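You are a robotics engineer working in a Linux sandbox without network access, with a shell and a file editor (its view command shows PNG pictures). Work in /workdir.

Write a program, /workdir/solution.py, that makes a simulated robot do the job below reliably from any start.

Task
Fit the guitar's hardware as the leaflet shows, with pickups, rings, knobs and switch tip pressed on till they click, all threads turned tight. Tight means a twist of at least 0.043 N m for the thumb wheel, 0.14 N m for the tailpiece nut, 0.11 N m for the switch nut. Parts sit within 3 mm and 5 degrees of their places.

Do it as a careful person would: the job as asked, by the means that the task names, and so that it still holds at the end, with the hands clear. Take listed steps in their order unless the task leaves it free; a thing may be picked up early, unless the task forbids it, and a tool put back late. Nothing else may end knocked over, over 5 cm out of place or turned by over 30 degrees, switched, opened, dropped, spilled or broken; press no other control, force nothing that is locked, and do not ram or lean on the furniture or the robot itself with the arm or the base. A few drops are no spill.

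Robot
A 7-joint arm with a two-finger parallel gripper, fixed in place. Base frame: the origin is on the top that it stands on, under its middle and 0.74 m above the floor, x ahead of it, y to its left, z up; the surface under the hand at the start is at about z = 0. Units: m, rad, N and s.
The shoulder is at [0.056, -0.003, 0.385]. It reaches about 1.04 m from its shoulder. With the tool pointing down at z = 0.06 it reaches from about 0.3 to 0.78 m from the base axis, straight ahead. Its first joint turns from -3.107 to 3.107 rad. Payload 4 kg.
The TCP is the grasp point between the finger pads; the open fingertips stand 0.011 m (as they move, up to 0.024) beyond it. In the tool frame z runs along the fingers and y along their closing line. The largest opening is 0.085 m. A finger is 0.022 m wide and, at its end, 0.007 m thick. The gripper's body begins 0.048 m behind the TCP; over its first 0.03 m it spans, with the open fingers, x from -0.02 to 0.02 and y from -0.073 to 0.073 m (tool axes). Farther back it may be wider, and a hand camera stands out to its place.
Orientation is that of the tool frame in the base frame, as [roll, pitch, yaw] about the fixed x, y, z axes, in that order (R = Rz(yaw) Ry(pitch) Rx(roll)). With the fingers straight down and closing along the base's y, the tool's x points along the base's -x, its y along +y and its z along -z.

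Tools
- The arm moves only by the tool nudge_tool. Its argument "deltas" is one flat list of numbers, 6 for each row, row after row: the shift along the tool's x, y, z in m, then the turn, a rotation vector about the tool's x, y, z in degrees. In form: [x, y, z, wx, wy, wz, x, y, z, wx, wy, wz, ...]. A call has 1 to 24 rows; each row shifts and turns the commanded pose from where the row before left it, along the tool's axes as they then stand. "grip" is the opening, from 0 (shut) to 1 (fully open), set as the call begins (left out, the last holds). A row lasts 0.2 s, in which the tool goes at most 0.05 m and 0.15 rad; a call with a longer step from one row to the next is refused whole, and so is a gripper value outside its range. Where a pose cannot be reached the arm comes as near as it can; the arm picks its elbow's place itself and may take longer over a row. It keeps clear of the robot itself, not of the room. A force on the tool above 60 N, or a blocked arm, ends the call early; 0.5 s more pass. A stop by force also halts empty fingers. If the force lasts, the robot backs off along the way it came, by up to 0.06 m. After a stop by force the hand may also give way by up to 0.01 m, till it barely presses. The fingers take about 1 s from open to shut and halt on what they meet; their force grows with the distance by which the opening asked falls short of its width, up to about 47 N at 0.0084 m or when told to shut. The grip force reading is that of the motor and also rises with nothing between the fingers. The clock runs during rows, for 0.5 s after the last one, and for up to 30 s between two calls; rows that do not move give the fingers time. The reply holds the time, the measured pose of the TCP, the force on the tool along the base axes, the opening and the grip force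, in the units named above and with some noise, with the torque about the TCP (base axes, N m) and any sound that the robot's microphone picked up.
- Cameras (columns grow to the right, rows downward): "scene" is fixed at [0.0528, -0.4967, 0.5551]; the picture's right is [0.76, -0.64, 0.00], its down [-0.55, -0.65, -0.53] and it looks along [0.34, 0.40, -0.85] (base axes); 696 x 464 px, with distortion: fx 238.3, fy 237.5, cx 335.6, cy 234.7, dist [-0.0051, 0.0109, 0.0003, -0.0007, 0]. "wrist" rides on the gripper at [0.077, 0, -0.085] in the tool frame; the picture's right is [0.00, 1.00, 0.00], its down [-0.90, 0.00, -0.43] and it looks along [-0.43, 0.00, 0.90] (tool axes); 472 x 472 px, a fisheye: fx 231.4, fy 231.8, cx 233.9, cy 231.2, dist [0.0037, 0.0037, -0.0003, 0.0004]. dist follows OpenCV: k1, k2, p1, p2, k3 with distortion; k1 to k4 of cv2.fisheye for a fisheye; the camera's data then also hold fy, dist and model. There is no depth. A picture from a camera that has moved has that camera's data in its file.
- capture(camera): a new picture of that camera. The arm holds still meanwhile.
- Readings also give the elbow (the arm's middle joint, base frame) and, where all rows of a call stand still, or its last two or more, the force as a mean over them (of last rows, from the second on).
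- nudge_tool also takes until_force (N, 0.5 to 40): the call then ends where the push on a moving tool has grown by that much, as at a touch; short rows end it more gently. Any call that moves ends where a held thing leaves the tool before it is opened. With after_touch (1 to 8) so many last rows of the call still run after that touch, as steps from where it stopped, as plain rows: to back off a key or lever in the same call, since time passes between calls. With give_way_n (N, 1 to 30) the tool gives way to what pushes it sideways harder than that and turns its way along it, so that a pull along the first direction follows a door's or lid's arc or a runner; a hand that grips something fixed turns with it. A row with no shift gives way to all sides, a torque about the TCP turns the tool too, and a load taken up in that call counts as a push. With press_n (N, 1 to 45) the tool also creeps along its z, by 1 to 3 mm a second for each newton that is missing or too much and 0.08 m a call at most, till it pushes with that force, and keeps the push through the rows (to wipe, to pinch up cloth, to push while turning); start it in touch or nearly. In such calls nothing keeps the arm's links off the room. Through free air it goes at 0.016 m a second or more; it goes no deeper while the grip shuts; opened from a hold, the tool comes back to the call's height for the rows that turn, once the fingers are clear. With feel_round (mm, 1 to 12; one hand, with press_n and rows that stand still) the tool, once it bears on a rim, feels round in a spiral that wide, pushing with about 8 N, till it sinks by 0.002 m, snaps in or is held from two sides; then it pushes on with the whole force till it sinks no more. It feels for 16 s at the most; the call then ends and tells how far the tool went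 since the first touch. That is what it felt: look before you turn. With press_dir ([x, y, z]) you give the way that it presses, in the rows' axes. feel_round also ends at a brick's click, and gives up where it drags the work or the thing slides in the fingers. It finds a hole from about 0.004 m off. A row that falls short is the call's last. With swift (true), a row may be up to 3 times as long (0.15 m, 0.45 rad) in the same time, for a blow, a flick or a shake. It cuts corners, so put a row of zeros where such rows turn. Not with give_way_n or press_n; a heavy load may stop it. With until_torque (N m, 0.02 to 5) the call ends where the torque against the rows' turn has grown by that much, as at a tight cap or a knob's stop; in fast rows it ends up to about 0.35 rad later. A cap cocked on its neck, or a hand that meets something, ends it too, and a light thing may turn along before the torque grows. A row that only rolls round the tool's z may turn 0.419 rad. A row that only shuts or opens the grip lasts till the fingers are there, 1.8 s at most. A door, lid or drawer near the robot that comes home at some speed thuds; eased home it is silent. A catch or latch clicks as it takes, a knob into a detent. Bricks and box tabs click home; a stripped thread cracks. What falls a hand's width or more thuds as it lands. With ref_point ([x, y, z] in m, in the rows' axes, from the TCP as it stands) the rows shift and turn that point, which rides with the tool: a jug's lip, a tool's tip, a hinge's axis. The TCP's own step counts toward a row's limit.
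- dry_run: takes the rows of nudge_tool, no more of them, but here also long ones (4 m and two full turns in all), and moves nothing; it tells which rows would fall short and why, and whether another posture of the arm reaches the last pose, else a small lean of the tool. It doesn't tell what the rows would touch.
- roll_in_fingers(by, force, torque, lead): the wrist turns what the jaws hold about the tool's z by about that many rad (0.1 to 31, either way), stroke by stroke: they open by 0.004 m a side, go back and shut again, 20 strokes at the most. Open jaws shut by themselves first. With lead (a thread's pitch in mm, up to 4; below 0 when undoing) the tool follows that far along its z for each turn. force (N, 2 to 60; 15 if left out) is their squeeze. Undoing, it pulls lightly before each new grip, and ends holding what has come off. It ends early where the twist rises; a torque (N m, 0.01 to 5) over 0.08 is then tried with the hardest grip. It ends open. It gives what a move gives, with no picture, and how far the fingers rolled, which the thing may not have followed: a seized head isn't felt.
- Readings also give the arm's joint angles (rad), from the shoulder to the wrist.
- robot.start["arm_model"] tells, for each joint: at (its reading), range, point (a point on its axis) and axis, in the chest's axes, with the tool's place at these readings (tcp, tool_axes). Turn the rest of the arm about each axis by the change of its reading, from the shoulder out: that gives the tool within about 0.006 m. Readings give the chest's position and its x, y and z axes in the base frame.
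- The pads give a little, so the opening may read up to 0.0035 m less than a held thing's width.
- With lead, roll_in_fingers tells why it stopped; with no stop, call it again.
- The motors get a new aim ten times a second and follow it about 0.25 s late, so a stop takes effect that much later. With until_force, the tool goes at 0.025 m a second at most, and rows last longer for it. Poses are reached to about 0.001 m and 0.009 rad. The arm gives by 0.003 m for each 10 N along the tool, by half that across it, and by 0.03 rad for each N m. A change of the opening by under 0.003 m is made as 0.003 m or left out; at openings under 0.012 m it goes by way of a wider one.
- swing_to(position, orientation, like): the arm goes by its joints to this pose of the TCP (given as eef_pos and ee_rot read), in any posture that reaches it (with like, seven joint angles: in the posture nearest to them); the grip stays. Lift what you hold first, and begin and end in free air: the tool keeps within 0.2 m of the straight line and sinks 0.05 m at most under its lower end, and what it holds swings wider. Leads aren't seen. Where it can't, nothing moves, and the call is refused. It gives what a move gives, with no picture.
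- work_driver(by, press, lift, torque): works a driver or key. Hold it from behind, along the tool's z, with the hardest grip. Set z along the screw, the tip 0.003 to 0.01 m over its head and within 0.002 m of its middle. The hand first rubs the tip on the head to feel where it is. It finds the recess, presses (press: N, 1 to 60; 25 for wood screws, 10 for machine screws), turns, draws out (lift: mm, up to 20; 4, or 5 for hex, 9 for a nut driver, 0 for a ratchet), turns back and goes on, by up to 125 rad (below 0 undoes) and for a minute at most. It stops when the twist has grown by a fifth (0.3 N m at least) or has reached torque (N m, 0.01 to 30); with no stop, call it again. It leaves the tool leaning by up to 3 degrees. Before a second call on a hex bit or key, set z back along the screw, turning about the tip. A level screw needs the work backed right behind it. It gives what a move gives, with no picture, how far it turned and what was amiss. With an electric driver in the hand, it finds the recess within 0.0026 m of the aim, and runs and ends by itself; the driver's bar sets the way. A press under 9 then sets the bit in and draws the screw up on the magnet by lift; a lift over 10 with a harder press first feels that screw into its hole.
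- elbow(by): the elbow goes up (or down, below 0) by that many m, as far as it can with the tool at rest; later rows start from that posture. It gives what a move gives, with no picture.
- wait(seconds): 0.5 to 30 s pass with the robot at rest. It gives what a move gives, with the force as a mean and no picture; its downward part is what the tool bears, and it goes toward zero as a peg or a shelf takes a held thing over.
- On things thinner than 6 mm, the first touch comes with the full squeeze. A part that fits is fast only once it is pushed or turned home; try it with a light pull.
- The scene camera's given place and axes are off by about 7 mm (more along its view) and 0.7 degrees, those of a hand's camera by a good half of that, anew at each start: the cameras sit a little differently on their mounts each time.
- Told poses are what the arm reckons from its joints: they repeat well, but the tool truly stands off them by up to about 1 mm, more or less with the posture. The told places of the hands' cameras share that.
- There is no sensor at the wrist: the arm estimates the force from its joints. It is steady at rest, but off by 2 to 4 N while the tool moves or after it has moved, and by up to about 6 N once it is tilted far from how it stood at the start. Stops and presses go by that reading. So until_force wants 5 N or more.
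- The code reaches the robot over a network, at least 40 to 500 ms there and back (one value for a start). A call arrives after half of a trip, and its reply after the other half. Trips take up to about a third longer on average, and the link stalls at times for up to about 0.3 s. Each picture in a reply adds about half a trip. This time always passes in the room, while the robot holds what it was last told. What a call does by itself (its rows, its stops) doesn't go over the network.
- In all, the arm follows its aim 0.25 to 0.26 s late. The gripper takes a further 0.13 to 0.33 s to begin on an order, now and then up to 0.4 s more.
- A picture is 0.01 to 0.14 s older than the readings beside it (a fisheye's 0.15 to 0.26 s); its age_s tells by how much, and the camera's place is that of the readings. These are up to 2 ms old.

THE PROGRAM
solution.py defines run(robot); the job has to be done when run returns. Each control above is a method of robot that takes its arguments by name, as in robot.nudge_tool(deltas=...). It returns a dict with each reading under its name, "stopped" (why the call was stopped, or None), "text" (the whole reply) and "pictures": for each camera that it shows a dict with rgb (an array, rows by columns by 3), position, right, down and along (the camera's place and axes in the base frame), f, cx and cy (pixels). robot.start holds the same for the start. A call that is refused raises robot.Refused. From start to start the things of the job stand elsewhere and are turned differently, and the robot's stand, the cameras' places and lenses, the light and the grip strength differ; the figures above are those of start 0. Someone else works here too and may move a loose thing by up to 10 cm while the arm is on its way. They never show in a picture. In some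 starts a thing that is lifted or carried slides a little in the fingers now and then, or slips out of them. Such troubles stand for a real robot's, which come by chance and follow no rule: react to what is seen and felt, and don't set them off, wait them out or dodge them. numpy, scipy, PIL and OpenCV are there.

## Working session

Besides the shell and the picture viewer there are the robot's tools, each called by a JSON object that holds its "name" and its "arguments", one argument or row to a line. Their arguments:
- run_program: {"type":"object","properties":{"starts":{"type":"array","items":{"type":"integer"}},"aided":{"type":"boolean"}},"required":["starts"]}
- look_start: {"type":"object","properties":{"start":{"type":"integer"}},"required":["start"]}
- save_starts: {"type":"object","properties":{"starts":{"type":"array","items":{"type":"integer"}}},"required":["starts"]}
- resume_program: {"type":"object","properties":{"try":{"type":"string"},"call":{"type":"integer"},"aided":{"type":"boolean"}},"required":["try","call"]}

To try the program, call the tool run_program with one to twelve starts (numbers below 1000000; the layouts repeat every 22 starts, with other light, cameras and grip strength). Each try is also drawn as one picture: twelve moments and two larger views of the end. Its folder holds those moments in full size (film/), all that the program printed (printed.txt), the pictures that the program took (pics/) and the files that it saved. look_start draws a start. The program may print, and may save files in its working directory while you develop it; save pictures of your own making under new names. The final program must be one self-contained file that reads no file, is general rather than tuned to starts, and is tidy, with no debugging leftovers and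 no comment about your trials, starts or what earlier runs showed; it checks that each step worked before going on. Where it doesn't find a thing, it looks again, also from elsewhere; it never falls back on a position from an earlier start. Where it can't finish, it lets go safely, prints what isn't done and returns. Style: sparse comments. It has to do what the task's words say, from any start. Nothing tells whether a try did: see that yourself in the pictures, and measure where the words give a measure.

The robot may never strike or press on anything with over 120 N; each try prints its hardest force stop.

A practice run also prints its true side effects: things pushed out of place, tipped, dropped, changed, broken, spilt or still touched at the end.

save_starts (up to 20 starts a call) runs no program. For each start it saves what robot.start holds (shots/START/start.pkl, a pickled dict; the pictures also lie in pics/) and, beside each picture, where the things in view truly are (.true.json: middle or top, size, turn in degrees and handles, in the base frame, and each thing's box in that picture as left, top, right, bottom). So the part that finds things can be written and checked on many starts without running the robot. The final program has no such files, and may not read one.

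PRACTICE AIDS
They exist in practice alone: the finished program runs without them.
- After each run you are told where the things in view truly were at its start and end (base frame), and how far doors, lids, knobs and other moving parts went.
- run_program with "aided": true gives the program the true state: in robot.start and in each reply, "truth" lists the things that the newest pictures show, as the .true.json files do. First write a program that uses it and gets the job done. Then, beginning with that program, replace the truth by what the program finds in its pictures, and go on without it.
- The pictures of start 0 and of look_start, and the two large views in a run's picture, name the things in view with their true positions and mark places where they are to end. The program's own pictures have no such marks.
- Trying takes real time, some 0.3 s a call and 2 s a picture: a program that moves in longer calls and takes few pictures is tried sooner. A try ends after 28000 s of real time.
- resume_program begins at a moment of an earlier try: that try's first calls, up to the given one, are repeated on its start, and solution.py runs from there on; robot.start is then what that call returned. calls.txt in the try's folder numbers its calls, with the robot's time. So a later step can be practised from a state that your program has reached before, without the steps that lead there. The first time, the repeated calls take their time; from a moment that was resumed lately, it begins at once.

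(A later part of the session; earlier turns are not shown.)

```bash
cd /workdir && cat src/j_fitter.py
```

```text
LEANS = both_ways(0.04, 0.1, 0.18, 0.27, 0.36, 0.45)
STEEP_LEANS = [0.55, -0.55, 0.65, -0.65, 0.75, -0.75, -0.87, -1.0]
REST = -0.012  # the guitar's turn while it is worked on
TURNS = -np.arange(0.06, 0.28, 0.03), np.arange(0.12, 0.28, 0.03)
Take = namedtuple("Take", "pose grasp opening lift shift")


class Carrier(Scout):
    """Takes parts, sets them down, and turns the guitar where its neck covers them."""

    held = grasp = None

    def read(self, reply, keep_aim=False):
        super().read(reply, keep_aim)
        self.check_hold()

    def holds(self, width, slack=0.0):
        return self.squeeze > 5 and -4.5 - slack < self.opening - width < 2.5 + slack

    def check_hold(self):
        if self.held and not self.holds(self.grasp.width, 0 if self.held.upright else 2):
            self.astray = replace(self.held, centre=self.tcp + self.axes @ self.grasp.offset,
                                  axes=self.axes @ self.grasp.turn, tumbled=True)
            self.held = self.load = None
            raise Trouble(f"the {self.astray.kind.name} left the fingers")

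    def takes(self, part, odd=False, without=None):
        """Ways to take a part with their costs, one for each way that it can sit in the fingers."""
        kind, solids = part.kind, self.room.solids(without or part)
        heights = sorted({kind.hold, max(kind.hold, 1.5)}) if part.upright else [1.5]
        for extra, ways, point, width, gripped in handles(part, odd):
            lift, shift = way_out(gripped, solids)
            if shift is None:
                continue
            for lean in LEANS + (STEEP_LEANS if odd or not part.upright else []):
                for height, spare in product(heights, (11, 6)):
                    opening = min(85, 2 * part.extent(ways[0]) + spare)
                    poses = [grip_pose(point, pointing(bearing(way) - PI / 2, lean), width, part.bottom + height)
                             for way in ways]
                    cost, pose = self.easiest(poses, opening, solids)
                    if pose is not None:
                        cost += extra + (spare < 11) + np.linalg.norm(shift) / 12
                        yield cost, Take(pose, Grasp.of(gripped, *pose, width), opening, lift, shift)
                        break

    def seating(self, job, grasp):
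        """The cost of bringing a part in this grasp to its place, and the tool's pose there or None."""
        kind = job.kind
        yaws = np.arange(24) * PI / 12 if kind.round else (PI / 2, -PI / 2)
        poses = [grasp.pose(seated(job, self.room.guitar, kind.engaged, yaw)) for yaw in yaws]
        poses = [pose for pose in poses if abs(pose[1][2, 1]) < 0.05 and pose[1][2, 2] < -0.6]
        return self.easiest(poses, grasp.width + 6, self.room.solids())

    def direct_take(self, part, job):
        """The best way to take the part that also suits its place, or None."""
        best = math.inf, None
        if part.upright or (part.kind.round and abs(part.axes[2, 2]) < 0.1):
            for cost, take in self.takes(part):
                if cost < best[0]:
                    best = min(best, (cost + self.seating(job, take.grasp)[0], take), key=first)
        return best[1]

    def any_take(self, part, without=None):
        """The best way to take the part so as to set it down again, or None."""
        return min(((cost + set_downs(part.kind, take.grasp)[0][0], take)
                    for cost, take in self.takes(part, True, without)), key=first, default=(0, None))[1]

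    def pick(self, part, take):
        tcp, axes = take.pose
        over = tcp + (2 * part.extent(UP) + 5) * UP
        self.grip(take.opening)
        self.travel(over, axes)
        self.settle(over, axes)
        self.room.loose.remove(part)
        self.astray = part
        self.shunned.append(take.pose)
        if not self.lower(tcp[2] + 2, 3) and self.tcp[2] > tcp[2] + 3:
            raise Trouble(f"the fingers did not pass the {part.kind.name}")
        self.settle(tcp, axes)
        self.grip(take.grasp.width - part.kind.squeeze)
        if not self.holds(take.grasp.width, 0 if part.upright else 2):
            raise Trouble(f"the fingers missed the {part.kind.name}")
        self.held, self.grasp, self.astray = part, take.grasp, None
        self.load = np.c_[Part(part.kind, *take.grasp[:2]).corners(), np.full(27, 2)]
        self.move(self.aim[0] + take.lift * UP, step=6)
        if take.shift.any() and not self.move(self.aim[0] + take.shift, step=4, until_force=10):
            raise Trouble(f"something is in the {part.kind.name}'s way")
        self.shunned.pop()

    def release(self, spare=6):
        self.held = self.load = None
        self.grip(self.grasp.width + spare)
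        self.lift(35)

    def free_spots(self, solids):
        """Places on the bare table with room round them, the handiest first."""
        (left, right), (front, back) = AREA
        spots = vec(*(self.room.place(x, y) for x, y in
                      product(range(left + 50, right - 50, 20), range(front + 50, back - 50, 20))))
        room = gaps(spots, solids).min(1) - max(self.held.kind.size) / 2
        radius = np.linalg.norm((spots - self.chain.shoulder)[:, :2], axis=1)
        cost = np.abs(radius - 450) + np.maximum(0, 250 - spots[:, 0]) * (spots[:, 1] > 0)
        cost += 0.5 * np.linalg.norm(spots - self.tcp, axis=1) - 4 * np.minimum(room, 60)
        return spots[np.argsort(cost)][room[np.argsort(cost)] > 22]

    def put_down(self, job=None):
        """Sets the held part on the table as upright as it can, if possible where it suits the job."""
        kind, solids, home = self.held.kind, self.room.solids(), self.room.turned(0)
        spots, options = self.free_spots(np.vstack([solids, home.neck()]))[:60:10], []
        for _, lean, height in set_downs(kind, self.grasp):
            for spot, turn in product(spots, both_ways(0.5, 1, 1.5, 2, 2.5)):
                part = Part(kind, spot + height * UP, pointing(self.inward(spot) + turn, lean) @ self.grasp.turn)
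                cost, pose = self.easiest([self.grasp.pose(part)], self.grasp.width + 10, solids, 6)
                if pose is not None:
                    options.append((cost, pose, replace(part.settled(0), tumbled=self.held.tumbled or part.tilt > 0.1)))
            if options:
                break
        else:
            raise Trouble(f"there is no room to set the {kind.name} down")
        options.sort(key=first)
        suitable = (option for option in options if job and self.direct_take(option[2], job))
        _, (tcp, axes), part = next(suitable, options[0])
        self.travel(tcp + 25 * UP, axes)
        self.lower(tcp[2] - 0.5)
        self.room.loose.append(part)
        self.release(10)

    def push_neck(self, turn, pull):
        """Eases the neck aside, and draws it along, with a finger on either side of it."""
        guitar, neck = self.room.guitar, self.room.neck()
        pivot, shift = guitar.place(0, PIVOT), -pull * heading(guitar.pose[2] + PI / 2)
        solids = np.array([solid for solid in self.room.solids() if tuple(solid) not in neck[:-1]])

        def turned(point, axes):
            return pivot + shift + spin(turn) @ (point - pivot), spin(turn) @ axes

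        # A grip near the body takes it along most, which undoes its drift to one side.
        drift = unplaced(self.room.frame, pivot)[0] - 4
        for y in (-220, -270, -320, -370, -420)[::1 if drift * turn < 0 else -1]:
            poses = [grip_pose(guitar.place(0, y, 48), pointing(guitar.pose[2] + side, lean), 56, 36)
                     for side, lean in product((PI / 2, -PI / 2), both_ways(0.1))]
            _, pose = self.easiest([pose for pose in poses if self.easiest([turned(*pose)], 66, solids)[1]], 66, solids)
            if pose is not None:
                break
        else:
            raise Trouble("the neck is out of reach")
        self.grip(66)
        self.travel(pose[0] + 35 * UP, pose[1])
        if self.lower(pose[0][2], 4):
            self.grip(38)
            self.move(*turned(*pose), step=3, rest=2, slack=30)
            self.aim = self.tcp, self.axes
            self.grip(66)
            guitar.pose = vec(*turned(guitar.place(0, 0), UP)[0][:2], guitar.pose[2] + turn)
        self.lift(50)
        self.register()

    def turn_guitar(self, turn=REST):
        """Turns the guitar by this much from how it lay at first, and draws it back if it has slid lengthwise."""
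        guitar, frame = self.room.guitar, self.room.frame
        for _ in range(5):
            lack = wrap(frame[2] + turn - guitar.pose[2])
            slid = unplaced(frame, guitar.place(0, PIVOT))[1] - PIVOT
            pull = slid if abs(slid) > 25 else 0
            if abs(lack) < 0.015 and not pull:
                return
            self.push_neck(np.clip(lack + math.copysign(0.012, lack), -0.4, 0.4), pull)

    def free_turns(self, turns):
        """Those of the turns to one side that the things round the guitar leave room for."""
        return list(takewhile(lambda turn: not self.room.turned(turn).is_crowded(), turns))

    def uncover(self, part):
        """Turns the guitar just so far that the fingers can get at a part beside it. Returns whether it did."""
        room, best = self.room, (math.inf, None)
        if part.bottom > 20:
            return False
        for turn in [REST] + self.free_turns(TURNS[0]) + self.free_turns(TURNS[1]):
            self.room = room.turned(turn)
            cost = min((cost for cost, _ in self.takes(part, True)), default=math.inf)
            best = min(best, (cost + 8 * abs(turn), turn), key=first)
        self.room = room
        if best[1] is None or abs(room.frame[2] + best[1] - room.guitar.pose[2]) < 0.02:
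            return False
        self.turn_guitar(best[1])
        return True

    def slides(self, part):
        """The level shifts that a part has room for, those that end with most room round it first."""
        solids, top, solid = self.room.solids(part), part.centre[2] + part.extent(UP), vec(*part.solid())
        walls = solids[(solids[:, 7] > part.bottom + 2) & (solids[:, 6] < top)]
        outline, options = placed(solid, polygon(*2 * solid[3:5], top)), []
        for distance, side in product((8, 16, 28, 45, 70), np.arange(16) * PI / 8):
            shift = distance * heading(side)
            room = [gaps(outline + share * shift, walls).min() for share in np.linspace(0, 1, 10)]
            if min(room) > min(room[0], 1) - 0.5:
                around = np.sort(gaps((part.centre + shift)[None], solids[solids[:, 7] > part.bottom + 5])[0])
                options.append((distance / 10 - np.minimum(around[:3], 45) @ [1, 0.5, 0.25], shift))
        return [shift for _, shift in sorted(options, key=first)]

    def way_to_drag(self, part):
        """A pose with the shut fingertips on the part, and a shift after which it can be taken; or None."""
        solids, top = self.room.solids(part), part.centre[2] + part.extent(UP)
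        inset = 0.95 if part.kind is RING else 0.55
        spots = [at_height(part.centre + inset * (corner - part.centre), top)
                 for corner in part.corners() if corner[2] > top - 2.5]
        poses = [(spot - axes @ vec(PAD * np.sign(lean), 0, overhang(0)), axes)
                 for spot, lean in product(spots, both_ways(0.18, 0.4, -0.65))
                 for axes in (pointing(self.room.guitar.pose[2] + yaw, lean) for yaw in np.arange(8) * PI / 4)]

        def is_free(tcp, axes):
            return self.effort(tcp, axes) < math.inf and clearance(solids, tcp, axes, 0) > 1.5

        poses = [pose for pose in poses if is_free(*pose)]
        for shift in self.slides(part)[:30]:
            _, pose = self.easiest([(tcp, axes) for tcp, axes in poses
                                    if all(is_free(tcp + share * shift, axes) for share in (1, 0.6, 0.3))], 0, solids)
            if pose is not None and self.any_take(replace(part, centre=part.centre + shift), part):
                return *pose, shift
        return None

    def drag(self, part):
        """Slides a part into the open. Returns whether it tried."""
        way = self.way_to_drag(part)
        if way:
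            tcp, axes, shift = way
            self.grip(0)
            self.travel(tcp + 20 * UP, axes)
            self.settle(tcp + 20 * UP, axes)
            self.shunned.append((tcp, axes))
            if not self.lower(tcp[2] - 4) and self.tcp[2] < tcp[2] + 3:
                self.send(self.rows(self.tcp + shift, self.axes, 3.5)[0], press_n=8, press_dir=(-self.axes[2]).tolist())
                part.centre = part.centre + shift
            self.lift(40)
        return bool(way)

    def candidates(self, kind, passed):
        """Yields the parts of a kind that were not passed over, and looks farther afield when there is none."""
        for shift, turns in ((None, ()), (80, ()), (0, TURNS[0][:5]), (80, TURNS[1][:3]), (40, ())):
            if shift is not None:
                self.turn_guitar([REST, *self.free_turns(turns)][-1])
                self.room.loose = [part for part in self.room.loose if part not in passed]
                self.survey(shift, kind)
            for _ in range(10):
                if self.astray:
                    self.search()
                parts = [part for part in self.room.loose if part.kind is kind and part not in passed]
                if not parts:
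                    break
                yield min(parts, key=lambda part: (part.tumbled and part.bottom < 30, apart(part.centre, self.tcp)))

    def fetch(self, job):
        passed = []
        for part in self.candidates(job.kind, passed):
            if self.any_take(part) is None:
                self.uncover(part)
            part = self.inspect(part)
            if part is None:
                continue
            failures = sum(apart(tcp, part.centre) < 15 + part.kind.size[1] / 2 for tcp, _ in self.shunned)
            if failures % 3 == 2 and self.drag(part):
                continue
            take = self.direct_take(part, job)
            if take:
                return self.pick(part, take)
            take = self.any_take(part)
            if take:
                self.pick(part, take)
                self.put_down(job)
                self.turn_guitar()
            elif not (self.uncover(part) or self.drag(part)):
                passed.append(part)
        raise Impasse(f"no {job.kind.name} could be taken")


class Fitter(Carrier):
    """Fits the parts in the leaflet's order."""

    placed = None  # the part that is thought to lie on the job's place

    def put_on(self, job):
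        kind = job.kind
        _, pose = self.seating(job, self.grasp)
        if pose is None:
            raise Trouble(f"the {kind.name}'s place is out of reach")
        (tcp, axes), solids = pose, self.room.solids()
        zero = tcp[2] - kind.engaged
        goal = next((height for height in np.arange(kind.rest, kind.engaged, 0.5) if
                     clearance(solids, at_height(tcp, zero + height), axes, self.grasp.width + 6) > 1), kind.engaged)
        self.placed, self.clicked = self.held, False
        self.travel(at_height(tcp, zero + 42), axes)
        over = zero + (30 if kind is PLATE else kind.catch + 3)
        if self.lower(over, 4):
            self.settle(at_height(tcp, over), axes)
        for reach in (3, 6, None):
            self.lower(zero + goal - (1.5 if goal == kind.rest else 0))
            if self.tcp[2] < zero + goal + 1.3 or reach is None:
                break
            self.push(8, feel_round=reach)
        if self.tcp[2] > zero + kind.engaged + (3 if kind.thread else 1.3):
            raise Trouble(f"the {kind.name} did not go on")
        self.release()

    def touch(self, job, height):
        """Feels for the job's part from over this height. Returns that of its underside, or None."""
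        kind = job.kind
        top = self.room.guitar.place(job.x, job.y, TOP + kind.home + kind.size[2])
        yaws = np.arange(24) * PI / 12 if kind.round else (PI / 2, -PI / 2) + (0, PI) * (kind is not RING)
        poses = [(top - axes @ vec(PAD * np.sign(lean), 0, overhang(kind.straddle)), axes)
                 for lean in LEANS for axes in (pointing(self.room.guitar.pose[2] + yaw, lean) for yaw in yaws)]
        _, pose = self.easiest(poses, kind.straddle, self.room.solids(), 0.5)
        if pose is None:
            raise Trouble(f"the {kind.name}'s place is out of reach")
        (tcp, axes), zero = pose, pose[0][2] - kind.home
        self.grip(kind.straddle)
        self.travel(at_height(tcp, zero + max(height + 12, 32 - kind.size[2])), axes)
        if self.lower(zero + height + 4, 4):
            self.settle(at_height(tcp, zero + height + 4), axes)
            self.lower(tcp[2] - 4.5)
        return self.tcp[2] - zero if self.tcp[2] > tcp[2] - 2.7 else None

    def press(self):
        """Presses on from a touch until the part clicks."""
        for force in (15, 25, 35, 45):
            if not self.clicked:
                self.push(force)
        for _ in range(3):
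            if not self.clicked and self.force[2] < 53:
                self.send([[*(-self.axes[2] / 1000), 0, 0, 0], self.STILL])

    def reach_nut(self, job, yaws, leans):
        """Sets the open fingers round a nut at the first yaw, leaning so that they can pass all of them."""
        nut, solids = seated(job, self.room.guitar, job.kind.home), self.room.solids()
        width = job.kind.size[0]
        for lean in leans:
            poses = [grip_pose(nut.centre, pointing(self.inward(nut.centre) + yaw, lean), width,
                               nut.bottom + job.kind.hold) for yaw in yaws]
            if all(self.easiest([pose], width + 9, solids)[1] for pose in poses):
                tcp, axes = poses[0]
                self.grip(width + 9)
                self.travel(tcp + 30 * UP, axes)
                if not self.lower(tcp[2] + 2, 4):
                    raise Trouble(f"the fingers did not pass the {job.kind.name}")
                return self.settle(tcp, axes)
        raise Trouble(f"the {job.kind.name} is out of reach")

    def run_down(self, job, angle):
        """Turns a nut in strokes round its own axis, which also a leaning hand can do."""
        width, stroke, rows = job.kind.size[0], 2.1, 15
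        self.reach_nut(job, (stroke / 2, 0, -stroke / 2), (0, 0.18, 0.27, 0.36))
        centre = seated(job, self.room.guitar, job.kind.home).centre
        point = (self.axes.T @ (centre - self.tcp) / 1000).tolist()
        turn = np.degrees(-self.axes[2] * stroke / rows)
        start = self.tcp, self.axes
        for _ in range(math.ceil(angle / stroke)):
            self.send([self.STILL] + [[0, 0, 0, *turn]] * rows, grip=(width - 9) / 85, ref_point=point)
            if self.stopped or not self.holds(width):
                raise Trouble(f"the {job.kind.name} could not be turned")
            self.send([self.STILL] + [[0, 0, 0, *-turn]] * rows, grip=(width + 9) / 85, ref_point=point)
            if not self.is_at(*start, 2.5):
                raise Trouble("the hand lost its place")
        self.lift(30)

    def screw(self, job, height):
        """Turns a nut until it sinks no more. Returns its height."""
        kind = job.kind
        for _ in range(6):
            self.lift(10)
            before = height
            self.run_down(job, max(6, kind.thread * (height - kind.home) / (kind.rest - kind.home)))
            height = self.touch(job, before)
            if height is None or before - height < 0.35:
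                break
        return height

    def tighten(self, job):
        """Turns a nut that is down until the wrist feels its twist. Returns whether it did."""
        for yaw in (0, 0.5, -0.4, 0.9, 0.25, -0.8):
            self.lift(10)
            self.reach_nut(job, (yaw, yaw - 0.5), (0, 0.04, 0.1, 0.18, 0.27, 0.36))
            self.call("roll_in_fingers", by=0.5, torque=job.kind.twist, lead=0.8)
            tight = "twist" in self.text
            self.grip(job.kind.size[0] + 9)
            if tight:
                return True
        return False

    def fasten(self, job):
        """Makes a part that was put on fast, and checks that it is home."""
        kind = job.kind
        self.astray = replace(seated(job, self.room.guitar, kind.rest), tumbled=True)
        height = self.touch(job, kind.catch)
        if height is not None and kind.rest + 1.5 < height < kind.catch + 3 and not kind.thread:
            self.push(12)
            self.lift(10)
            height = self.touch(job, height)
        if height is None or height > kind.rest + 3:
            self.lift(30)
            if self.check_guitar(job):
                self.placed = None
            raise Trouble(f"the {kind.name} is not on its place")
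        if kind.thread:
            height = self.screw(job, height)
        elif kind.clicks:
            self.press()
            self.lift(20)
            height = self.touch(job, height)
        if height is None or abs(height - kind.home) > 1.8 or (kind.clicks and not self.clicked):
            raise Trouble(f"the {kind.name} is not home")
        if kind.thread and not self.tighten(job):
            if kind.two_faced and self.placed.tumbled:
                self.take_off(job)
            raise Trouble(f"the {kind.name} is not tight")
        self.astray = None
        self.lift(30)

    def take_off(self, job):
        """Takes off a nut that fell and now finds no thread, as it is on upside down."""
        nut = seated(job, self.room.guitar, job.kind.home)
        nut.axes, nut.tumbled = nut.axes @ FLIP, True
        self.room.loose.append(nut)
        self.placed = self.astray = None
        take = self.any_take(nut)
        if take:
            self.pick(nut, take)

    def doubt_place(self, job):
        """Looks whether a part that may be on the job's place is clearly somewhere else."""
        known, seat = list(self.room.loose), seated(job, self.room.guitar, job.kind.rest)
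        self.search()
        for part in distinct(self.room.loose, known):
            distance, skew = apart(part.centre, seat.centre), abs(part.axes[:, 0] @ seat.axes[:, 1])
            if part.score > 0.42 and not (distance < 3 and part.upright and (part.kind.round or skew < 0.06)):
                self.placed = None
            elif distance < 60:
                self.room.loose.remove(part)

    def fit(self, job):
        self.check_guitar(job)
        if self.placed and self.astray:
            self.doubt_place(job)
        if self.placed is None:
            self.fetch(job)
            self.put_on(job)
            self.check_guitar(job)
        self.turn_guitar()
        self.fasten(job)
        self.placed = None
        self.room.fitted.append(job)
        self.note([])
        self.room.guitar.cavities = [y for y in self.room.guitar.cavities if (0, y) != job[1:]]

    def free_hand(self):
        if not self.held:
            self.grip(self.opening + 8)
        self.lift(40)
        if self.held:
            self.placed = None
            self.put_down()

    def insist(self, step, *arguments):
        """Does a step, and after a trouble frees the hand and does it again."""
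        for attempt in range(10):
            try:
                if attempt:
                    self.free_hand()
                return step(*arguments)
            except Impasse:
                raise
            except Trouble as trouble:
                print(f"Trying again: {trouble}")
        raise Impasse("a step failed every time")

    def work(self):
        self.insist(self.calibrate)
        self.insist(self.survey)
        for job in JOBS:
            self.insist(self.fit, job)

    def withdraw(self):
        self.free_hand()
        if self.room.guitar:
            self.turn_guitar()
        self.travel(at_height(self.chain.shoulder + 270 * heading(-0.7), 340), pointing(PI - 0.7))
        self.grip(85)


def run(robot):
    fitter = Fitter(robot)
    for step in (fitter.work, lambda: fitter.insist(fitter.withdraw)):
        try:
            step()
        except Trouble as trouble:
            print(f"Stopped: {trouble}")
    missing = [job.kind.name for job in JOBS if job not in fitter.room.fitted]
    print(f"Not done: {', '.join(missing)}" if missing else "All the hardware is fitted.")
```

```bash
cd /workdir && cat dev/t_log.py; echo ------; cat dev/reg_plan.py; echo ------; cat dev/fuzz.py; echo -----; cat tmp/r22.py; echo -----; cat dev/rv.py; echo ----; cat dev/ed.py; ls runs | tail -20
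```

```text
import pickle, io, time, traceback
np.set_printoptions(suppress=True, linewidth=200, precision=1)
NAMES={'guitar bridge':BRIDGE,'guitar tailpiece':TAILPIECE,'switch plate':PLATE,'guitar pickup':SILVER_PICKUP,'pickup ring':RING,'thumb wheel':WHEEL,'tailpiece nut':CAP,'volume knob':GOLD_KNOB,'tone knob':BLACK_KNOB,'switch nut':SWITCH_NUT,'switch tip':TIP}
STD = ('time', 'eef_pos', 'ee_rot', 'contact_force', 'torque', 'opening', 'finger_force', 'joint angles', 'elbow', 'joints allow', 'chest', 'mean force')
CONST = list(LOOKS) + JOBS + [Part, Room, Guitar, Chain, Grasp]
STATE = None; FIX = 0; FIRST = 0; LAST = 99; ONLY = None
class Pk(pickle._Pickler):
    def persistent_id(s, o): return next((str(i) for i, c in enumerate(CONST) if c is o), None)
class Upk(pickle.Unpickler):
    def persistent_load(s, i): return CONST[int(i)]
class Spy:
    def __init__(s, robot): s.r = robot; s.start = robot.start; s.Refused = robot.Refused; s.n = 0; s.truth = []; s.trace = open('trace.txt', 'w'); s.pics = []; s.t = 0
    def __getattr__(s, k):
        def f(**kw):
            s.n += 1
            who = '>'.join({fr.name: 0 for fr in traceback.extract_stack()[:-1] if fr.name not in ('_run_module_as_main', '_run_code', 'call', 'send', 'run', '<module>', 'work', 'insist', 'wrapped', '<genexpr>', 'f', 'fit')})[-60:]
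            d = {a: b for a, b in kw.items() if a not in ('deltas', 'like', 'orientation', 'position', 'ref_point', 'press_dir')}
            try: rep = getattr(s.r, k)(**kw)
            except s.Refused as e:
                s.n -= 1; print(s.n, who, k, 'REFUSED', e, np.round(kw.get('position', 0), 3), np.round(kw.get('like', 0), 2).tolist(), file=s.trace, flush=True); raise
            if k == 'capture':
                s.truth = rep.get('truth', []); print(s.n, 'capture', len(s.pics), file=s.trace); s.pics.append(s.n)
            else:
                s.t = rep['time']
                att = np.degrees(attitude(Rotation.from_euler('xyz', rep['ee_rot']).as_matrix()))
                print(s.n, '%.0f' % s.t, who, k[:5], len(kw.get('deltas', ())) // 6, d or '', np.array(rep['eef_pos']) * 1000, att, 'F', np.array(rep['contact_force']), 'w %.1f %.0fN' % (rep['opening'] * 1000, rep['finger_force']),
                      [l[:110] for l in rep['text'].split('\n') if not l.startswith(STD)] or '', file=s.trace, flush=True)
            return rep
        return f
class Done(Exception): pass
LOG = open('log.txt', 'w'); _print = print
def print(*a, **k):
    if 'file' in k or not str(a[0]).startswith('Trying'): _print(*a, **k)
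    if 'file' not in k: _print('>>>', *a, file=LOG, flush=True)
class Dev(Fitter):
    def __init__(s, robot):
        if STATE:
            s.shunned = []; s.__dict__.update(Upk(io.BytesIO(bytes.fromhex(STATE))).load()); s.robot = robot; robot.n = s.n + FIX; s.read(robot.start)
        else: super().__init__(robot)
        s.shots = []
    def say(s, *a): print('[%d %.0fs]' % (s.robot.n, s.robot.t), *a, file=LOG, flush=True)
    def err(s, part):
        T = [t for t in s.robot.truth if t['name'] in NAMES and NAMES[t['name']].size == part.kind.size]
        t = min(T, key=lambda t: apart(np.array(t['centre']) * 1000, part.centre), default=None)
        if t is None or apart(np.array(t['centre']) * 1000, part.centre) > 120: return ''
        return 'err %s dyaw %.0f tilt %s' % (part.centre - np.array(t['centre']) * 1000, 0 if part.kind.round else np.degrees(wrap(bearing(part.axes[:, 0]) - np.radians(t['yaw']), PI)), t['tilt'])
    def desc(s, p): return '%s %.2f %s t%.0f%s' % (p.kind.name, p.score, unplaced(s.room.frame, p.centre).round(), np.degrees(p.tilt), '*' * int(p.tumbled))
    def look(s):
        v = super().look(); s.shots.append((s.robot.n, v.told, v.focal, v.centre, v.bend, v.opening, s.robot.truth))
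        return v
    def dump(s, name):
        s.n = s.robot.n; f = io.BytesIO(); Pk(f).dump({k: v for k, v in s.__dict__.items() if k not in ('robot', 'shots')}); open(name, 'wb').write(f.getvalue())
        pickle.dump(s.shots, open('shots.pkl', 'wb'))
    def calibrate(s):
        super().calibrate(); s.say('guitar', s.room.guitar.pose * [1, 1, 57.3], 'mount', s.mount, 'gains', s.gains * 10)
    def register(s):
        super().register(); s.say('register', (s.room.guitar.pose - s.room.frame) * [1, 1, 57.3])
    def push_neck(s, turn, pull):
        s.say('turn by %.1f pull %.0f' % (np.degrees(turn), pull)); super().push_neck(turn, pull)
    def noted(s, what, t, n):
        r = s.room
        s.say('noted', len(s.shots) - n, what, '%.0fs' % (time.process_time() - t), 'rail', bool(r.rail), len(r.stand_ups), len(r.loose), 'lack', [k.name for k in {j.kind for j in JOBS} if sum(p.kind is k for p in r.loose) < sum(j.kind is k and j not in r.fitted for j in JOBS)], 'weak', [s.desc(p) for p in r.loose if p.score < .33])
    def survey(s, *a):
        t, n = time.process_time(), len(s.shots); super().survey(*a); s.noted('survey', t, n)
    def search(s):
        t, n, p = time.process_time(), len(s.shots), s.astray; s.dump('search%04d.pkl' % s.robot.n); super().search(); s.noted('search ' + s.desc(p), t, n)
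    def inspect(s, guess):
        p = super().inspect(guess); s.say('inspect', s.desc(guess), '->', p and s.desc(p), p and s.err(p)); return p
    def pick(s, part, take):
        s.say('pick', np.degrees(attitude(take.pose[1])), 'w %.0f %.0f' % (take.grasp.width, take.opening), take.shift if take.shift.any() else ''); super().pick(part, take)
    def put_down(s, job=None):
        super().put_down(job); s.say('put down', s.desc(s.room.loose[-1]), np.degrees(attitude(s.axes)))
    def drag(s, part):
        a = s.desc(part); r = super().drag(part); s.say('drag', a, r, s.desc(part), np.degrees(attitude(s.axes))); return r
    def put_on(s, job):
        super().put_on(job); s.say('put on', np.degrees(attitude(s.axes)))
    def touch(s, job, height):
        h = super().touch(job, height); s.say('touch', h and round(h, 1), 'home', job.kind.home, np.degrees(attitude(s.axes)), 'clicked' if s.clicked else ''); return h
    def call(s, name, *a, **k):
        super().call(name, *a, **k)
        if name == 'roll_in_fingers': s.say('roll', 'twist' in s.text)
    def fit(s, job):
        i = JOBS.index(job)
        if i > LAST: raise Done
        if not os.path.exists('state%02d.pkl' % i): s.dump('state%02d.pkl' % i); s.say('JOB', i, job.kind.name)
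        super().fit(job)
    def work(s):
        if not STATE:
            s.insist(s.calibrate); s.insist(s.survey)
        for i, job in enumerate(JOBS):
            if job not in s.room.fitted and (ONLY is None or i in ONLY):
                s.insist(s.fit, job)
import os, resource
def run(robot):
    f = Dev(Spy(robot))
    try:
        for step in (f.work, lambda: f.insist(f.withdraw)):
            try: step()
            except Trouble as e: print('Stopped:', e)
            except Done: pass
    except Exception: print(traceback.format_exc()[-1500:])
    f.dump('state99.pkl')
    print('Not done:', [j.kind.name for j in JOBS if j not in f.room.fitted], 'cpu %.0f' % time.process_time(), 'MB', resource.getrusage(0).ru_maxrss // 1000)
------
"""planning-only regression over the layouts"""
import sys,time; sys.path.insert(0,'/workdir/dev')
from rv import *
from layouts import things
import sol
ref=fitter('026_start2',0).room
class R: 
    class Refused(Exception): pass
class Fake(Fitter):
    def __init__(s,n):
        r=R(); r.start=pickle.load(open(f'/workdir/shots/{n}/start.pkl','rb')); super().__init__(r); s.out=[]
        T=things(n); room=s.room
        plate=[t for t in T if t['name']=='switch plate'][0]
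        yaw=PI/4 if n==20 else 0.
        pose=vec(412,20,yaw) if n==20 else vec(303,round((plate['centre'][1]*1000+256-21)/50)*50+21,0)
        room.guitar=Guitar(pose); room.frame=pose
        room.walls=[prism(room.place(0,AREA[1][0]-530),pose[2],(3000,1000),2000)]
        room.stand_ups=[(*placed(pose,unplaced(ref.frame,vec(a[0],a[1],0)))[:2],a[2]+yaw,*a[3:]) for a in ref.stand_ups]
        room.rail=Part(RAIL,room.place(-135,-231,4),spin(yaw)); k=0
        for t in T:
            if t['name'] not in NAMES: continue
            p=true_part(t)
            if t['tilt']>5:
                off=unplaced(pose,p.centre); side=bearing(vec(off[0]+135,wrap(off[1]+206,50),0))+yaw
                p.axes=rotation(np.radians(t['tilt'])*heading(side+PI/2)) if p.kind is not TIP else spin(np.radians(t['yaw']))@rotation([0,PI/2,0])
            if p.kind is SILVER_PICKUP:
                if k: p.kind=BLACK_PICKUP
                k+=1
            room.loose.append(p)
    def go(s,tcp,axes):
        s.tcp,s.axes=np.array(tcp),axes; s.aim=s.tcp,axes; q=s.chain.posture(tcp,axes)
        if q is not None: s.joints=q
    def move(s,tcp,axes=None,**k): s.go(tcp,s.aim[1] if axes is None else axes); return True
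    def swing(s,tcp,axes,j): s.go(tcp,axes)
    def settle(s,tcp,axes): s.go(tcp,axes)
    def lift(s,h): s.go(s.tcp+h*UP,s.axes)
    def grip(s,w): s.opening=max(w,s.want or 0); s.squeeze=30
    want=None
    def look(s): 
        v=R(); v.place=s.tcp+s.axes@CAMERA; return v
    def register(s): pass
    def check_guitar(s,job): assert s.look_from(s.room.guitar.place(45,90,300),s.room.guitar.place(45,90))
    def survey(s,*a): raise Impasse('survey')
    def inspect(s,g):
        s.grip(85); V=s.look_round(g.centre,3,(175,215,270),(0.33,0.55,0.8))
        n=sum(not hidden(s.room.screens(),v.place,g.centre[None])[0] for v in V)
        if n<3: s.out.append('views%d/%d'%(n,len(V)))
        return g
    def pick(s,part,take):
        sh=np.linalg.norm(take.shift); l=np.degrees(attitude(take.pose[1])[1])
        if sh or abs(l)>27 or apart(take.pose[0]+take.pose[1][:,2]*20,part.centre)>18 or take.grasp.width!=part.kind.size[0]: s.out.append('pick(l%.0f sh%.0f w%.0f)'%(l,sh,take.grasp.width))
        g=s.grip; s.grip=lambda w: setattr(s,'opening',max(w,take.grasp.width)); s.squeeze=30
        try: super().pick(part,take)
        finally: del s.grip
    def put_down(s,job=None): super().put_down(job); s.out.append('down(%.0f%s)'%(np.degrees(s.room.loose[-1].tilt),' tilt%.0f'%np.degrees(math.asin(s.axes[2,1])) if abs(s.axes[2,1])>.1 else ''))
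    def push_neck(s,turn,pull):
        if abs(s.room.guitar.pose[2]+turn-s.room.frame[2])>.02: s.out.append('turn%.0f'%np.degrees(s.room.guitar.pose[2]+turn-s.room.frame[2]))
        super().push_neck(turn,pull)
    def fasten(s,job):
        s.touch(job,job.kind.catch); s.lift(20)
        if job.kind.thread:
            s.reach_nut(job,(1.05,0,-1.05),(0,.18,.27,.36)); s.lift(30)
            for yaw in (0,.5,-.4,.9,.25,-.8): s.reach_nut(job,(yaw,yaw-.5),(0,.04,.1,.18,.27,.36)); s.lift(30)
if __name__=='__main__':
  for n in map(int,sys.argv[1:]):
    t=time.time(); f=Fake(n); res=[]
    for job in JOBS:
        f.out=[]
        if any(p.kind is job.kind for p in f.room.loose):
            try: f.fit(job); f.turn_guitar()
            except Trouble as e: f.out.append('FAIL '+str(e)); f.held=f.load=f.placed=None; f.lift(60)
        if job not in f.room.fitted: f.room.fitted.append(job)
        if f.out: res.append(job.kind.name+': '+' '.join(f.out))
    print(n,'%.0fs'%(time.time()-t),' | '.join(res),flush=True)
------
"""planning-only: a part lands somewhere along its way; can it be fetched?  python fuzz.py SEED N"""
import sys; sys.path.insert(0,'/workdir/dev')
from reg_plan import *
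class F2(Fake):
    def send(s,rows,**k): pass
    def lower(s,z,step=2):
        s.go(at_height(s.tcp,z+4*s.dragging),s.axes); return not s.dragging
    dragging=0
    def drag(s,part):
        s.dragging=1; c=part.centre; t=time.time()
        try: r=super().drag(part)
        finally: s.dragging=0
        s.out.append('drag(%s %.0fs)'%(r and (part.centre-c)[:2].round().tolist(),time.time()-t)); return r
def case(seed):
    rng=np.random.default_rng(seed); n=int(rng.integers(22)); f=F2(n); j=int(rng.integers(17)); room=f.room
    for job in JOBS[:j]:
        p=[p for p in room.loose if p.kind is job.kind]
        if p: room.loose.remove(p[0])
        room.fitted.append(job)
    job=JOBS[j]; p=[p for p in room.loose if p.kind is job.kind]
    if not p: return None
    src=p[0].centre
    for q in p: room.loose.remove(q)
    f.others=p[1:]; seat=room.guitar.place(job.x,job.y)
    for _ in range(200):
        a,b=f.chain.polar(src,pointing(0)),f.chain.polar(seat,pointing(0)); w=min(1,rng.uniform(0,1.2))
        c=f.chain.from_polar(*(a+w*(b-a)))[0]+np.r_[rng.normal(size=2)*30,0]
        ways=resting(job.kind,False) if rng.random()<.6 else resting(job.kind,True)
        ax=spin(rng.uniform(0,7))@ways[rng.integers(len(ways))]; z=room.supports(c)[int(rng.random()<.5)*-1]
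        part=Part(job.kind,c,ax,1,True); part.centre=at_height(c,z+part.extent(UP))
        S=room.solids(); top=z+2*part.extent(UP); W=S[(S[:,7]>z+1)&(S[:,6]<top)]
        pts=placed(vec(*part.solid()[:3]),np.vstack([polygon(*2*vec(*part.solid()[3:5]),top)*[k,m,1] for k,m in((1,1),(0,1),(1,0),(0,0),(1,.5))]))
        if gaps(pts,W).min()>0: break
    else: return None
    room.loose.append(part); where=unplaced(room.frame,part.centre).round(); tilt=np.degrees(part.tilt); f.out=[]; t=time.time()
    f.go(at_height(f.chain.shoulder+330*heading(-.3),200),pointing(PI-.3))
    try: f.fetch(job); ok=True
    except Trouble as e: ok=False; f.out.append(str(e))
    return ok,'seed %d layout %d job %d %s %s t%.0f %.0fs %s'%(seed,n,j,job.kind.name,where,tilt,time.time()-t,' '.join(f.out)),f
if __name__=='__main__':
    a,n=map(int,sys.argv[1:3]); res=[]
    for seed in range(a,a+n):
        r=case(seed)
        if r:
            res.append(r[0])
            if not r[0] or 'drag' in r[1] or r[1].count('down')>2: print('ok  ' if r[0] else 'FAIL',r[1],flush=True)
    print(sum(res),len(res))
-----
import sys; sys.path.insert(0,'dev')
from rv import *
import os,re,collections
np.set_printoptions(suppress=True,precision=2,linewidth=200)
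R=collections.defaultdict(list)
runs=[os.path.basename(d) for d in sorted(glob.glob('runs/04[36]_start*')) if os.path.exists(d+'/state12.pkl')]+['044_start44','044_start51','044_start57','044_start61']
for run in runs:
    caps=[int(l.split()[0]) for l in open(f'runs/{run}/trace.txt') if 'check_guitar>look_from>look' in l]
    pick={}
    for j in (1,2,3,4,5,6,7,9,10,11,13,16):
        try: st=state(run,j)
        except FileNotFoundError: continue
        c=next((c+1 for c in caps if c>st['n']),None)
        if c: pick[j]=(c,st['room'])
    V=views(run,{c for c,_ in pick.values()})
    for j,(c,room) in pick.items():
        if c not in V: continue
        for i in (2,5,10):
            if (i==2 and j>3) or (i==10 and j>11): continue
            job=JOBS[i]; seat=seated(job,room.guitar,job.kind.home)
            p=align(seat,[V[c]],room.screens(),(.7,.7,0,0,0,.005),6); cm=colour_match(p,[V[c]],room.screens())
            R[job.kind.name,j>i].append((round(p.score*cm,2),round(p.score,2),run[-2:],j))
for k,v in sorted(R.items()):
    v.sort(); print(k,len(v),v[:5],'med',v[len(v)//2][:2],v[-4:])
-----
"""views of a logged run: views(run) -> {call: View}, state(run, n)"""
import sys,pickle,glob,json,io; sys.path.insert(0,'/workdir/dev')
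from ds import *
import sol
CONST=list(LOOKS)+JOBS+[Part,Room,Guitar,Chain,Grasp]
class Upk(pickle.Unpickler):
    def persistent_load(s,i): return CONST[int(i)]
def folder(run): return glob.glob('/workdir/runs/%s*'%run)[0]
def state(run,n=99): return Upk(open('%s/state%02d.pkl'%(folder(run),n),'rb')).load()
def views(run,calls=None):
    st=state(run); d=folder(run); shots=pickle.load(open(d+'/shots.pkl','rb'))
    files=sorted((f for f in glob.glob(d+'/pics/*_wrist.png') if not f.endswith('/000_wrist.png')),key=lambda f:int(f.split('/')[-1].split('_')[0]))
    files=files[len(files)-len(shots):]; out={}
    for f,(n,told,focal,centre,bend,opening,truth) in zip(files,shots):
        if calls is not None and n not in calls: continue
        j=json.load(open(f[:-3]+'json')); j['rgb']=cv2.imread(f)[:,:,::-1]
        assert np.abs(np.array(j['position'])*1000-told[0]).max()<.01,(f,n)
        out[n]=View(j,opening,st['mount'],st['gains']); out[n].truth=truth
    return out
def fitter(run,n=99):
    f=Fitter.__new__(Fitter); f.__dict__.update(state(run,n)); return f
----
def sub(f,a,b,n=1):
    f='/workdir/'+f; s=open(f).read(); assert s.count(a)>=1,(f,a); open(f,'w').write(s.replace(a,b,n))
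def between(f,a,b,new):
    f='/workdir/'+f; s=open(f).read(); i=s.index(a); j=s.index(b,i) if b else len(s); open(f,'w').write(s[:i]+new+s[j:])
044_start61
045_start1
045_start10
045_start11
045_start13
045_start2
045_start3
045_start4
045_start5
045_start9
046_start1
046_start5
046_start75
046_start77
046_start78
046_start81
046_start84
046_start85
046_start86
046_start9
```

```bash
cd /workdir && cat tmp/r23.py; grep -n -i "ring" runs/046_start84/log.txt | head -30
```

```text
import sys; sys.path.insert(0,'dev')
from rv import *
import re,os
np.set_printoptions(suppress=True,precision=1,linewidth=200)
KN={k.name:k for k in LOOKS}
def inspects(run):
    job=0; out=[]
    caps={}; cur=[]
    for l in open(f'runs/{run}/trace.txt'):
        if 'inspect>' in l and '>look wait' in l: cur.append(int(l.split()[0])+1)
    for l in open(f'runs/{run}/log.txt'):
        m=re.search(r'JOB (\d+)',l)
        if m: job=int(m.group(1))
        m=re.match(r'\[(\d+) \d+s\] inspect (.*?) [\d.]+ \[(.*?)\] t(\d+)(\*?) -> (.*?) [\d.]+ \[(.*?)\] t(\d+)',l)
        if m:
            n=int(m.group(1)); k=4 if m.group(5) else 3
            out.append((job,n,KN[m.group(6)],vec(*map(float,m.group(7).split())),int(m.group(8)),bool(m.group(5)),[c for c in cur if n-30<c<=n][-k:]))
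    return out
if __name__=='__main__':
  for run in sys.argv[1:]:
    I=[i for i in inspects(run) if i[2] in (BLACK_KNOB,) and (i[5] or i[0]==16)]
    for job,n,kind,loc,tilt,tum,calls in I:
        f=fitter(run,job); V=list(views(run,set(calls)).values()); p=placed(f.room.frame,loc)
        T=[t for v in V for t in v.truth if t['name']=='tone knob']; d=min((apart(np.array(t['centre'])*1000,p) for t in T),default=999)
        g=Part(kind,p,np.eye(3),1,tum); r=recognise(g,[blanked(v,f.room.fitted_parts(),f.room.screens()) for v in V],f.room)
        print(run[-2:],n,loc,'t%d'%tilt,'*'*tum,'TRUE ' if d<6 else 'false(%.0f)'%d,'%.2f'%r.score,'cm %.2f'%colour_match(r,V,f.room.screens()),'t%.0f'%np.degrees(r.tilt),flush=True)
115:[1442 3304s] JOB 8 pickup ring
116:[1463 3342s] inspect pickup ring 0.77 [ 101. -191.    4.] t0 -> pickup ring 1.00 [ 101. -191.    4.] t0 err [0.2 0.5 0. ] dyaw -0 tilt 0
121:>>> Trying again: the pickup ring is not home
122:[1527 3458s] noted 4 search pickup ring 1.00 [ 0.  0. 48.] t0* 28s rail True 2 10 lack [] weak ['black knob 0.20 [  -8. -433.    8.] t0']
123:[1527 3458s]    found ['pickup ring 0.34 [-0.  0. 47.] t0*'] truth [([0, 1, 47], 0), ([-3, -376, 4], 0)]
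126:[1542 3510s] JOB 9 pickup ring
127:[1562 3544s] inspect pickup ring 0.49 [  -1. -376.    4.] t0 -> pickup ring 1.00 [  -2. -376.    4.] t0 err [1. 0. 0.] dyaw 0 tilt 0
128:[1562 3544s] drag pickup ring 1.00 [  -2. -376.    4.] t0 False pickup ring 1.00 [  -2. -376.    4.] t0 [26.9 23. ]
129:[1624 3654s] noted 17 survey 131s rail True 2 9 lack [] weak ['pickup ring 0.23 [-133. -164.    1.] t0*', 'black knob 0.20 [  -8. -433.    8.] t0']
130:[1639 3712s] inspect pickup ring 0.23 [-133. -164.    1.] t0* -> None None
131:[1656 3758s] noted 4 search pickup ring 0.23 [-133. -164.    1.] t0* 23s rail True 2 9 lack [] weak ['pickup ring 0.28 [  -4. -217.   44.] t0*', 'black knob 0.20 [  -8. -433.    8.] t0']
132:[1656 3758s]    found ['pickup ring 0.28 [  -4. -217.   44.] t0*'] truth [([0, 1, 47], 0), ([-3, -376, 4], 0)]
133:[1672 3813s] inspect pickup ring 0.28 [  -4. -217.   44.] t0* -> None None
134:[1686 3837s] noted 4 search pickup ring 0.28 [  -4. -217.   44.] t0* 25s rail True 2 9 lack [] weak ['pickup ring 0.25 [   2. -325.   48.] t12*', 'black knob 0.20 [  -8. -433.    8.] t0']
135:[1686 3837s]    found ['pickup ring 0.25 [   2. -325.   48.] t12*'] truth [([0, 1, 47], 0), ([-3, -376, 4], 0)]
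136:[1699 3882s] inspect pickup ring 0.25 [   2. -325.   48.] t12* -> pickup ring 1.00 [   1. -318.   41.] t12* err [ 4.2 58.1 37.4] dyaw 4 tilt 0
139:>>> Trying again: the pickup ring left the fingers
141:[1739 3947s] noted 4 search pickup ring 1.00 [ 155. -275.  116.] t10* 19s rail True 2 9 lack [] weak ['pickup ring 0.26 [ 169. -338.   47.] t8*', 'black knob 0.20 [  -8. -433.    8.] t0']
142:[1739 3947s]    found ['pickup ring 0.26 [ 169. -338.   47.] t8*'] truth [([63, 26, 47], 0), ([-3, -376, 4], 0)]
143:[1752 3986s] inspect pickup ring 0.26 [ 169. -338.   47.] t8* -> None None
144:[1765 4001s] noted 4 search pickup ring 0.26 [ 169. -338.   47.] t8* 20s rail True 2 9 lack [] weak ['pickup ring 0.24 [ 138. -225.   48.] t11*', 'black knob 0.20 [  -8. -433.    8.] t0']
145:[1765 4001s]    found ['pickup ring 0.24 [ 138. -225.   48.] t11*'] truth [([63, 26, 47], 0), ([-3, -376, 4], 0)]
146:[1778 4038s] inspect pickup ring 0.24 [ 138. -225.   48.] t11* -> pickup ring 1.00 [ 138. -222.   45.] t9* 
147:[1778 4038s] drag pickup ring 1.00 [ 138. -222.   45.] t9* False pickup ring 1.00 [ 138. -222.   45.] t9* [-214.3   -0. ]
149:>>> Trying again: the fingers missed the pickup ring
150:[1805 4078s] noted 4 search pickup ring 1.00 [ 138. -222.   45.] t9* 20s rail True 2 9 lack [] weak ['black knob 0.20 [  -8. -433.    8.] t0']
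151:[1805 4078s]    found ['pickup ring 0.35 [  -3. -367.    4.] t0*'] truth [([63, 26, 47], 0), ([-3, -376, 4], 0)]
152:[1827 4136s] inspect pickup ring 0.35 [  -3. -367.    4.] t0* -> pickup ring 1.00 [  -2. -376.    4.] t0* err [0.5 0.1 0. ] dyaw 0 tilt 0
```

```bash
cd /workdir && sed -n 117,125p runs/046_start84/log.txt | cut -c1-200; awk '$1>=1700 && $1<=1722' runs/046_start84/trace.txt | cut -c1-230; echo; awk '$1>=1492 && $1<=1512' runs/046_start84/trace.txt | cut -c1-230
```

```text
[1463 3342s] pick [87.9 10.3] w 47 58 
[1483 3383s] put on [-180.4   10.2]
[1494 3400s] touch 1.2 home -0.2 [-90.3  20.5] 
[1505 3415s] touch 1.7 home -0.2 [-90.   20.3] clicked
>>> Trying again: the pickup ring is not home
[1527 3458s] noted 4 search pickup ring 1.00 [ 0.  0. 48.] t0* 28s rail True 2 10 lack [] weak ['black knob 0.20 [  -8. -433.    8.] t0']
[1527 3458s]    found ['pickup ring 0.34 [-0.  0. 47.] t0*'] truth [([0, 1, 47], 0), ([-3, -376, 4], 0)]
[1533 3497s] touch 0.2 home -0.2 [-90.3  20.5] clicked
[1541 3508s] touch 0.4 home -0.2 [-90.3  20.5] clicked
1700 3886 fetch>pick>grip nudge 1 {'grip': 0.6899948759937702} [ 242.2 -290.4  127.5] [-238.     0.1] F [ 4.3 -0.4 -0.3] w 58.8 0N 
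1701 3889 fetch>pick>travel>swing swing 0  [ 302.7 -296.8  124.7] [-269.6    0.1] F [ 5.4 -3.5  0.4] w 58.8 0N 
1702 3891 fetch>pick>travel>move nudge 4 {'until_force': 12} [ 302.8 -296.8   85.2] [-269.6    0.1] F [ 4. -2.  2.] w 58.8 0N 
1703 3893 fetch>pick>settle>move nudge 3  [ 302.9 -296.9   85.3] [-269.6    0.1] F [ 4.  -1.9  2.1] w 58.8 0N 
1704 3896 fetch>pick>lower>move nudge 11 {'until_force': 6} [ 303.1 -297.1   54.4] [-269.6    0.1] F [ 3.2 -2.9  1.4] w 58.8 0N 
1705 3897 fetch>pick>settle>move nudge 3  [ 303.2 -296.7   52.4] [89.9  0.1] F [ 2.9 -2.4  1.7] w 58.8 0N 
1706 3899 fetch>pick>grip nudge 1 {'grip': 0.5117647058823529} [ 303.  -296.7   52.4] [90.   0.1] F [ 3.2 -2.6  2.4] w 47.6 23N 
1707 3901 fetch>pick>move nudge 6  [ 302.5 -294.5   84. ] [89.9 -0.1] F [  5.4   3.6 -13.6] w 47.6 23N 
1708 3902 fetch>put_down>travel>move nudge 3  [ 301.9 -290.   123. ] [90.   0.5] F [  3.3   9.2 -14.4] w 47.6 23N 
1709 3904 free_hand>lift nudge 5  [ 301.3 -289.6  162.4] [-269.9    0.5] F [  4.4   6.6 -15.7] w 47.2 22N 
1710 3907 free_hand>put_down>travel>swing swing 0  [ 456.7 -254.1  127.1] [-223.6    1.8] F [ 13.8  -2.2 -13.8] w 66.8 58N 
1711 3908 free_hand>grip nudge 1 {'grip': 0.88} [ 452.8 -250.1  125.2] [-212.7    2.8] F [ 2.  -0.1 -0.3] w 75.6 0N 
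1712 3910 free_hand>lift nudge 5  [ 452.  -249.4  164.5] [-212.5    2.8] F [ 3.4 -0.5  0.3] w 75.6 0N 
1713 3911 check_guitar>grip nudge 1 {'grip': 1.0} [ 452.  -249.4  164.5] [-212.5    2.8] F [ 3.4 -0.6  0.3] w 85.2 0N 
1714 3914 check_guitar>look_from>travel>swing swing 0  [275.8  83.9 214.7] [-158.8   -0.2] F [ 2.9 -1.2  1.6] w 85.2 0N 
1715 3916 check_guitar>look_from>look wait 0 {'seconds': 0.5} [276.2  83.8 214.7] [-158.8   -0.1] F [ 2.9 -1.2  1.7] w 85.2 0N 
1716 capture 214
1717 3917 check_guitar>register>grip nudge 1 {'grip': 1.0} [276.2  83.8 214.7] [-158.8   -0.2] F [ 2.9 -1.2  1.6] w 85.2 0N 
1718 3919 check_guitar>register>look_from>travel>swing swing 0  [289.1 -12.9 204.8] [-145.6   -0.2] F [ 1.5 -0.4  2.2] w 85.2 0N 
1719 3921 check_guitar>register>look_from>look wait 0 {'seconds': 0.5} [289.3 -12.7 204.9] [-145.6   -0.2] F [ 1.5 -0.3  2.2] w 85.2 0N 
1720 capture 215
1721 3923 check_guitar>register>look_from>travel>swing swing 0  [297.1  54.3 204.6] [-94.1  -0.1] F [ 2.3 -3.9  1.9] w 85.2 0N 
1722 3925 check_guitar>register>look_from>look wait 0 {'seconds': 0.5} [297.3  54.5 204.6] [-94.2  -0.1] F [ 2.2 -3.8  1.8] w 85.2 0N 

1492 3396 fasten>touch>lower>move nudge 2 {'until_force': 6} [302.8  16.2  84.1] [-90.5  20.5] F [ 3.4 -1.9  2.4] w 75.2 0N 
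1493 3398 fasten>touch>settle>move nudge 3  [302.7  16.2  84.3] [-90.5  20.5] F [ 3.3 -1.9  2.2] w 75.2 0N 
1494 3400 fasten>touch>lower>move nudge 11 {'until_force': 6} [303.   16.   69.8] [-90.3  20.5] F [ 0.8 -0.5  3.9] w 75.2 0N ['stopped in row 11: the force on the tool changed by as much as was asked; the commanded pose now lies o
1495 3402 fasten>press>push nudge 4 {'press_n': 15} [303.3  15.7  69.3] [-90.5  20.4] F [ 1.  -0.2 14.7] w 76.0 4N 
1496 3403 fasten>press>push nudge 4 {'press_n': 25} [302.3  15.8  68.5] [-90.1  20.2] F [ 2.3  0.4 25.8] w 74.8 9N ['heard: snap']
1497 3404 fasten>lift nudge 3  [302.5  16.2  75.1] [-90.   20.4] F [ 0.8 -0.7  0.9] w 73.2 0N ['stopped in row 3: the held thing left the tool; the commanded pose is now the measured one']
1498 3405 fasten>lift nudge 2  [302.6  16.   88.9] [-89.9  20.4] F [ 3.1 -1.6  0.9] w 76.4 0N 
1499 3406 fasten>touch>grip nudge 1 {'grip': 0.8823529411764706} [302.7  16.1  88.6] [-89.9  20.4] F [ 3.  -1.6  0.9] w 76.4 0N 
1500 3407 fasten>touch>travel>move nudge 2  [302.   16.3 124.8] [-89.9  20.3] F [ 3.3 -0.4  1.7] w 76.4 0N 
1501 3408 fasten>touch>travel>swing swing 0  [301.8  16.1 124.3] [-89.9  20.4] F [ 3.1 -0.9  1.9] w 76.4 0N 
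1502 3410 fasten>touch>travel>move nudge 4 {'until_force': 12} [302.3  16.   92.3] [-90.   20.4] F [ 2.3 -0.2  3.5] w 76.4 0N 
1503 3412 fasten>touch>lower>move nudge 5 {'until_force': 6} [302.3  16.   73.4] [-89.9  20.4] F [2.5 0.3 2.7] w 76.4 0N 
1504 3413 fasten>touch>settle>move nudge 3  [302.4  16.1  73.7] [-89.9  20.3] F [2.5 0.3 2.6] w 76.4 0N 
1505 3415 fasten>touch>lower>move nudge 5 {'until_force': 6} [303.1  16.4  70.3] [-90.   20.3] F [ 4.4 -0.3  7.4] w 70.0 23N ['stopped in row 5: the force on the tool changed by as much as was asked; the commanded pose now lies on
1506 3416 free_hand>grip nudge 1 {'grip': 0.9176470588235294} [302.4  16.3  67.9] [-90.   20.7] F [1.7 0.  2.4] w 78.0 1N 
1507 3418 free_hand>lift nudge 5  [302.4  16.2 108.2] [-89.9  20.7] F [ 1.2 -0.6  0.8] w 78.0 0N 
1508 3419 check_guitar>grip nudge 1 {'grip': 1.0} [302.6  16.  108.4] [-90.   20.7] F [ 1.  -0.8  1.4] w 84.8 0N 
1509 3420 check_guitar>look_from>travel>move nudge 1  [302.6  16.1 124.8] [-90.   20.6] F [1.4 0.1 1.4] w 84.8 0N 
1510 3424 check_guitar>look_from>travel>swing swing 0  [276.4  83.3 215. ] [-158.9   -0. ] F [ 3.8 -1.5  0.4] w 84.8 0N 
1511 3425 check_guitar>look_from>look wait 0 {'seconds': 0.5} [276.4  83.3 214.8] [-158.8    0. ] F [ 3.8 -1.6  0.3] w 84.8 0N 
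1512 capture 168
```

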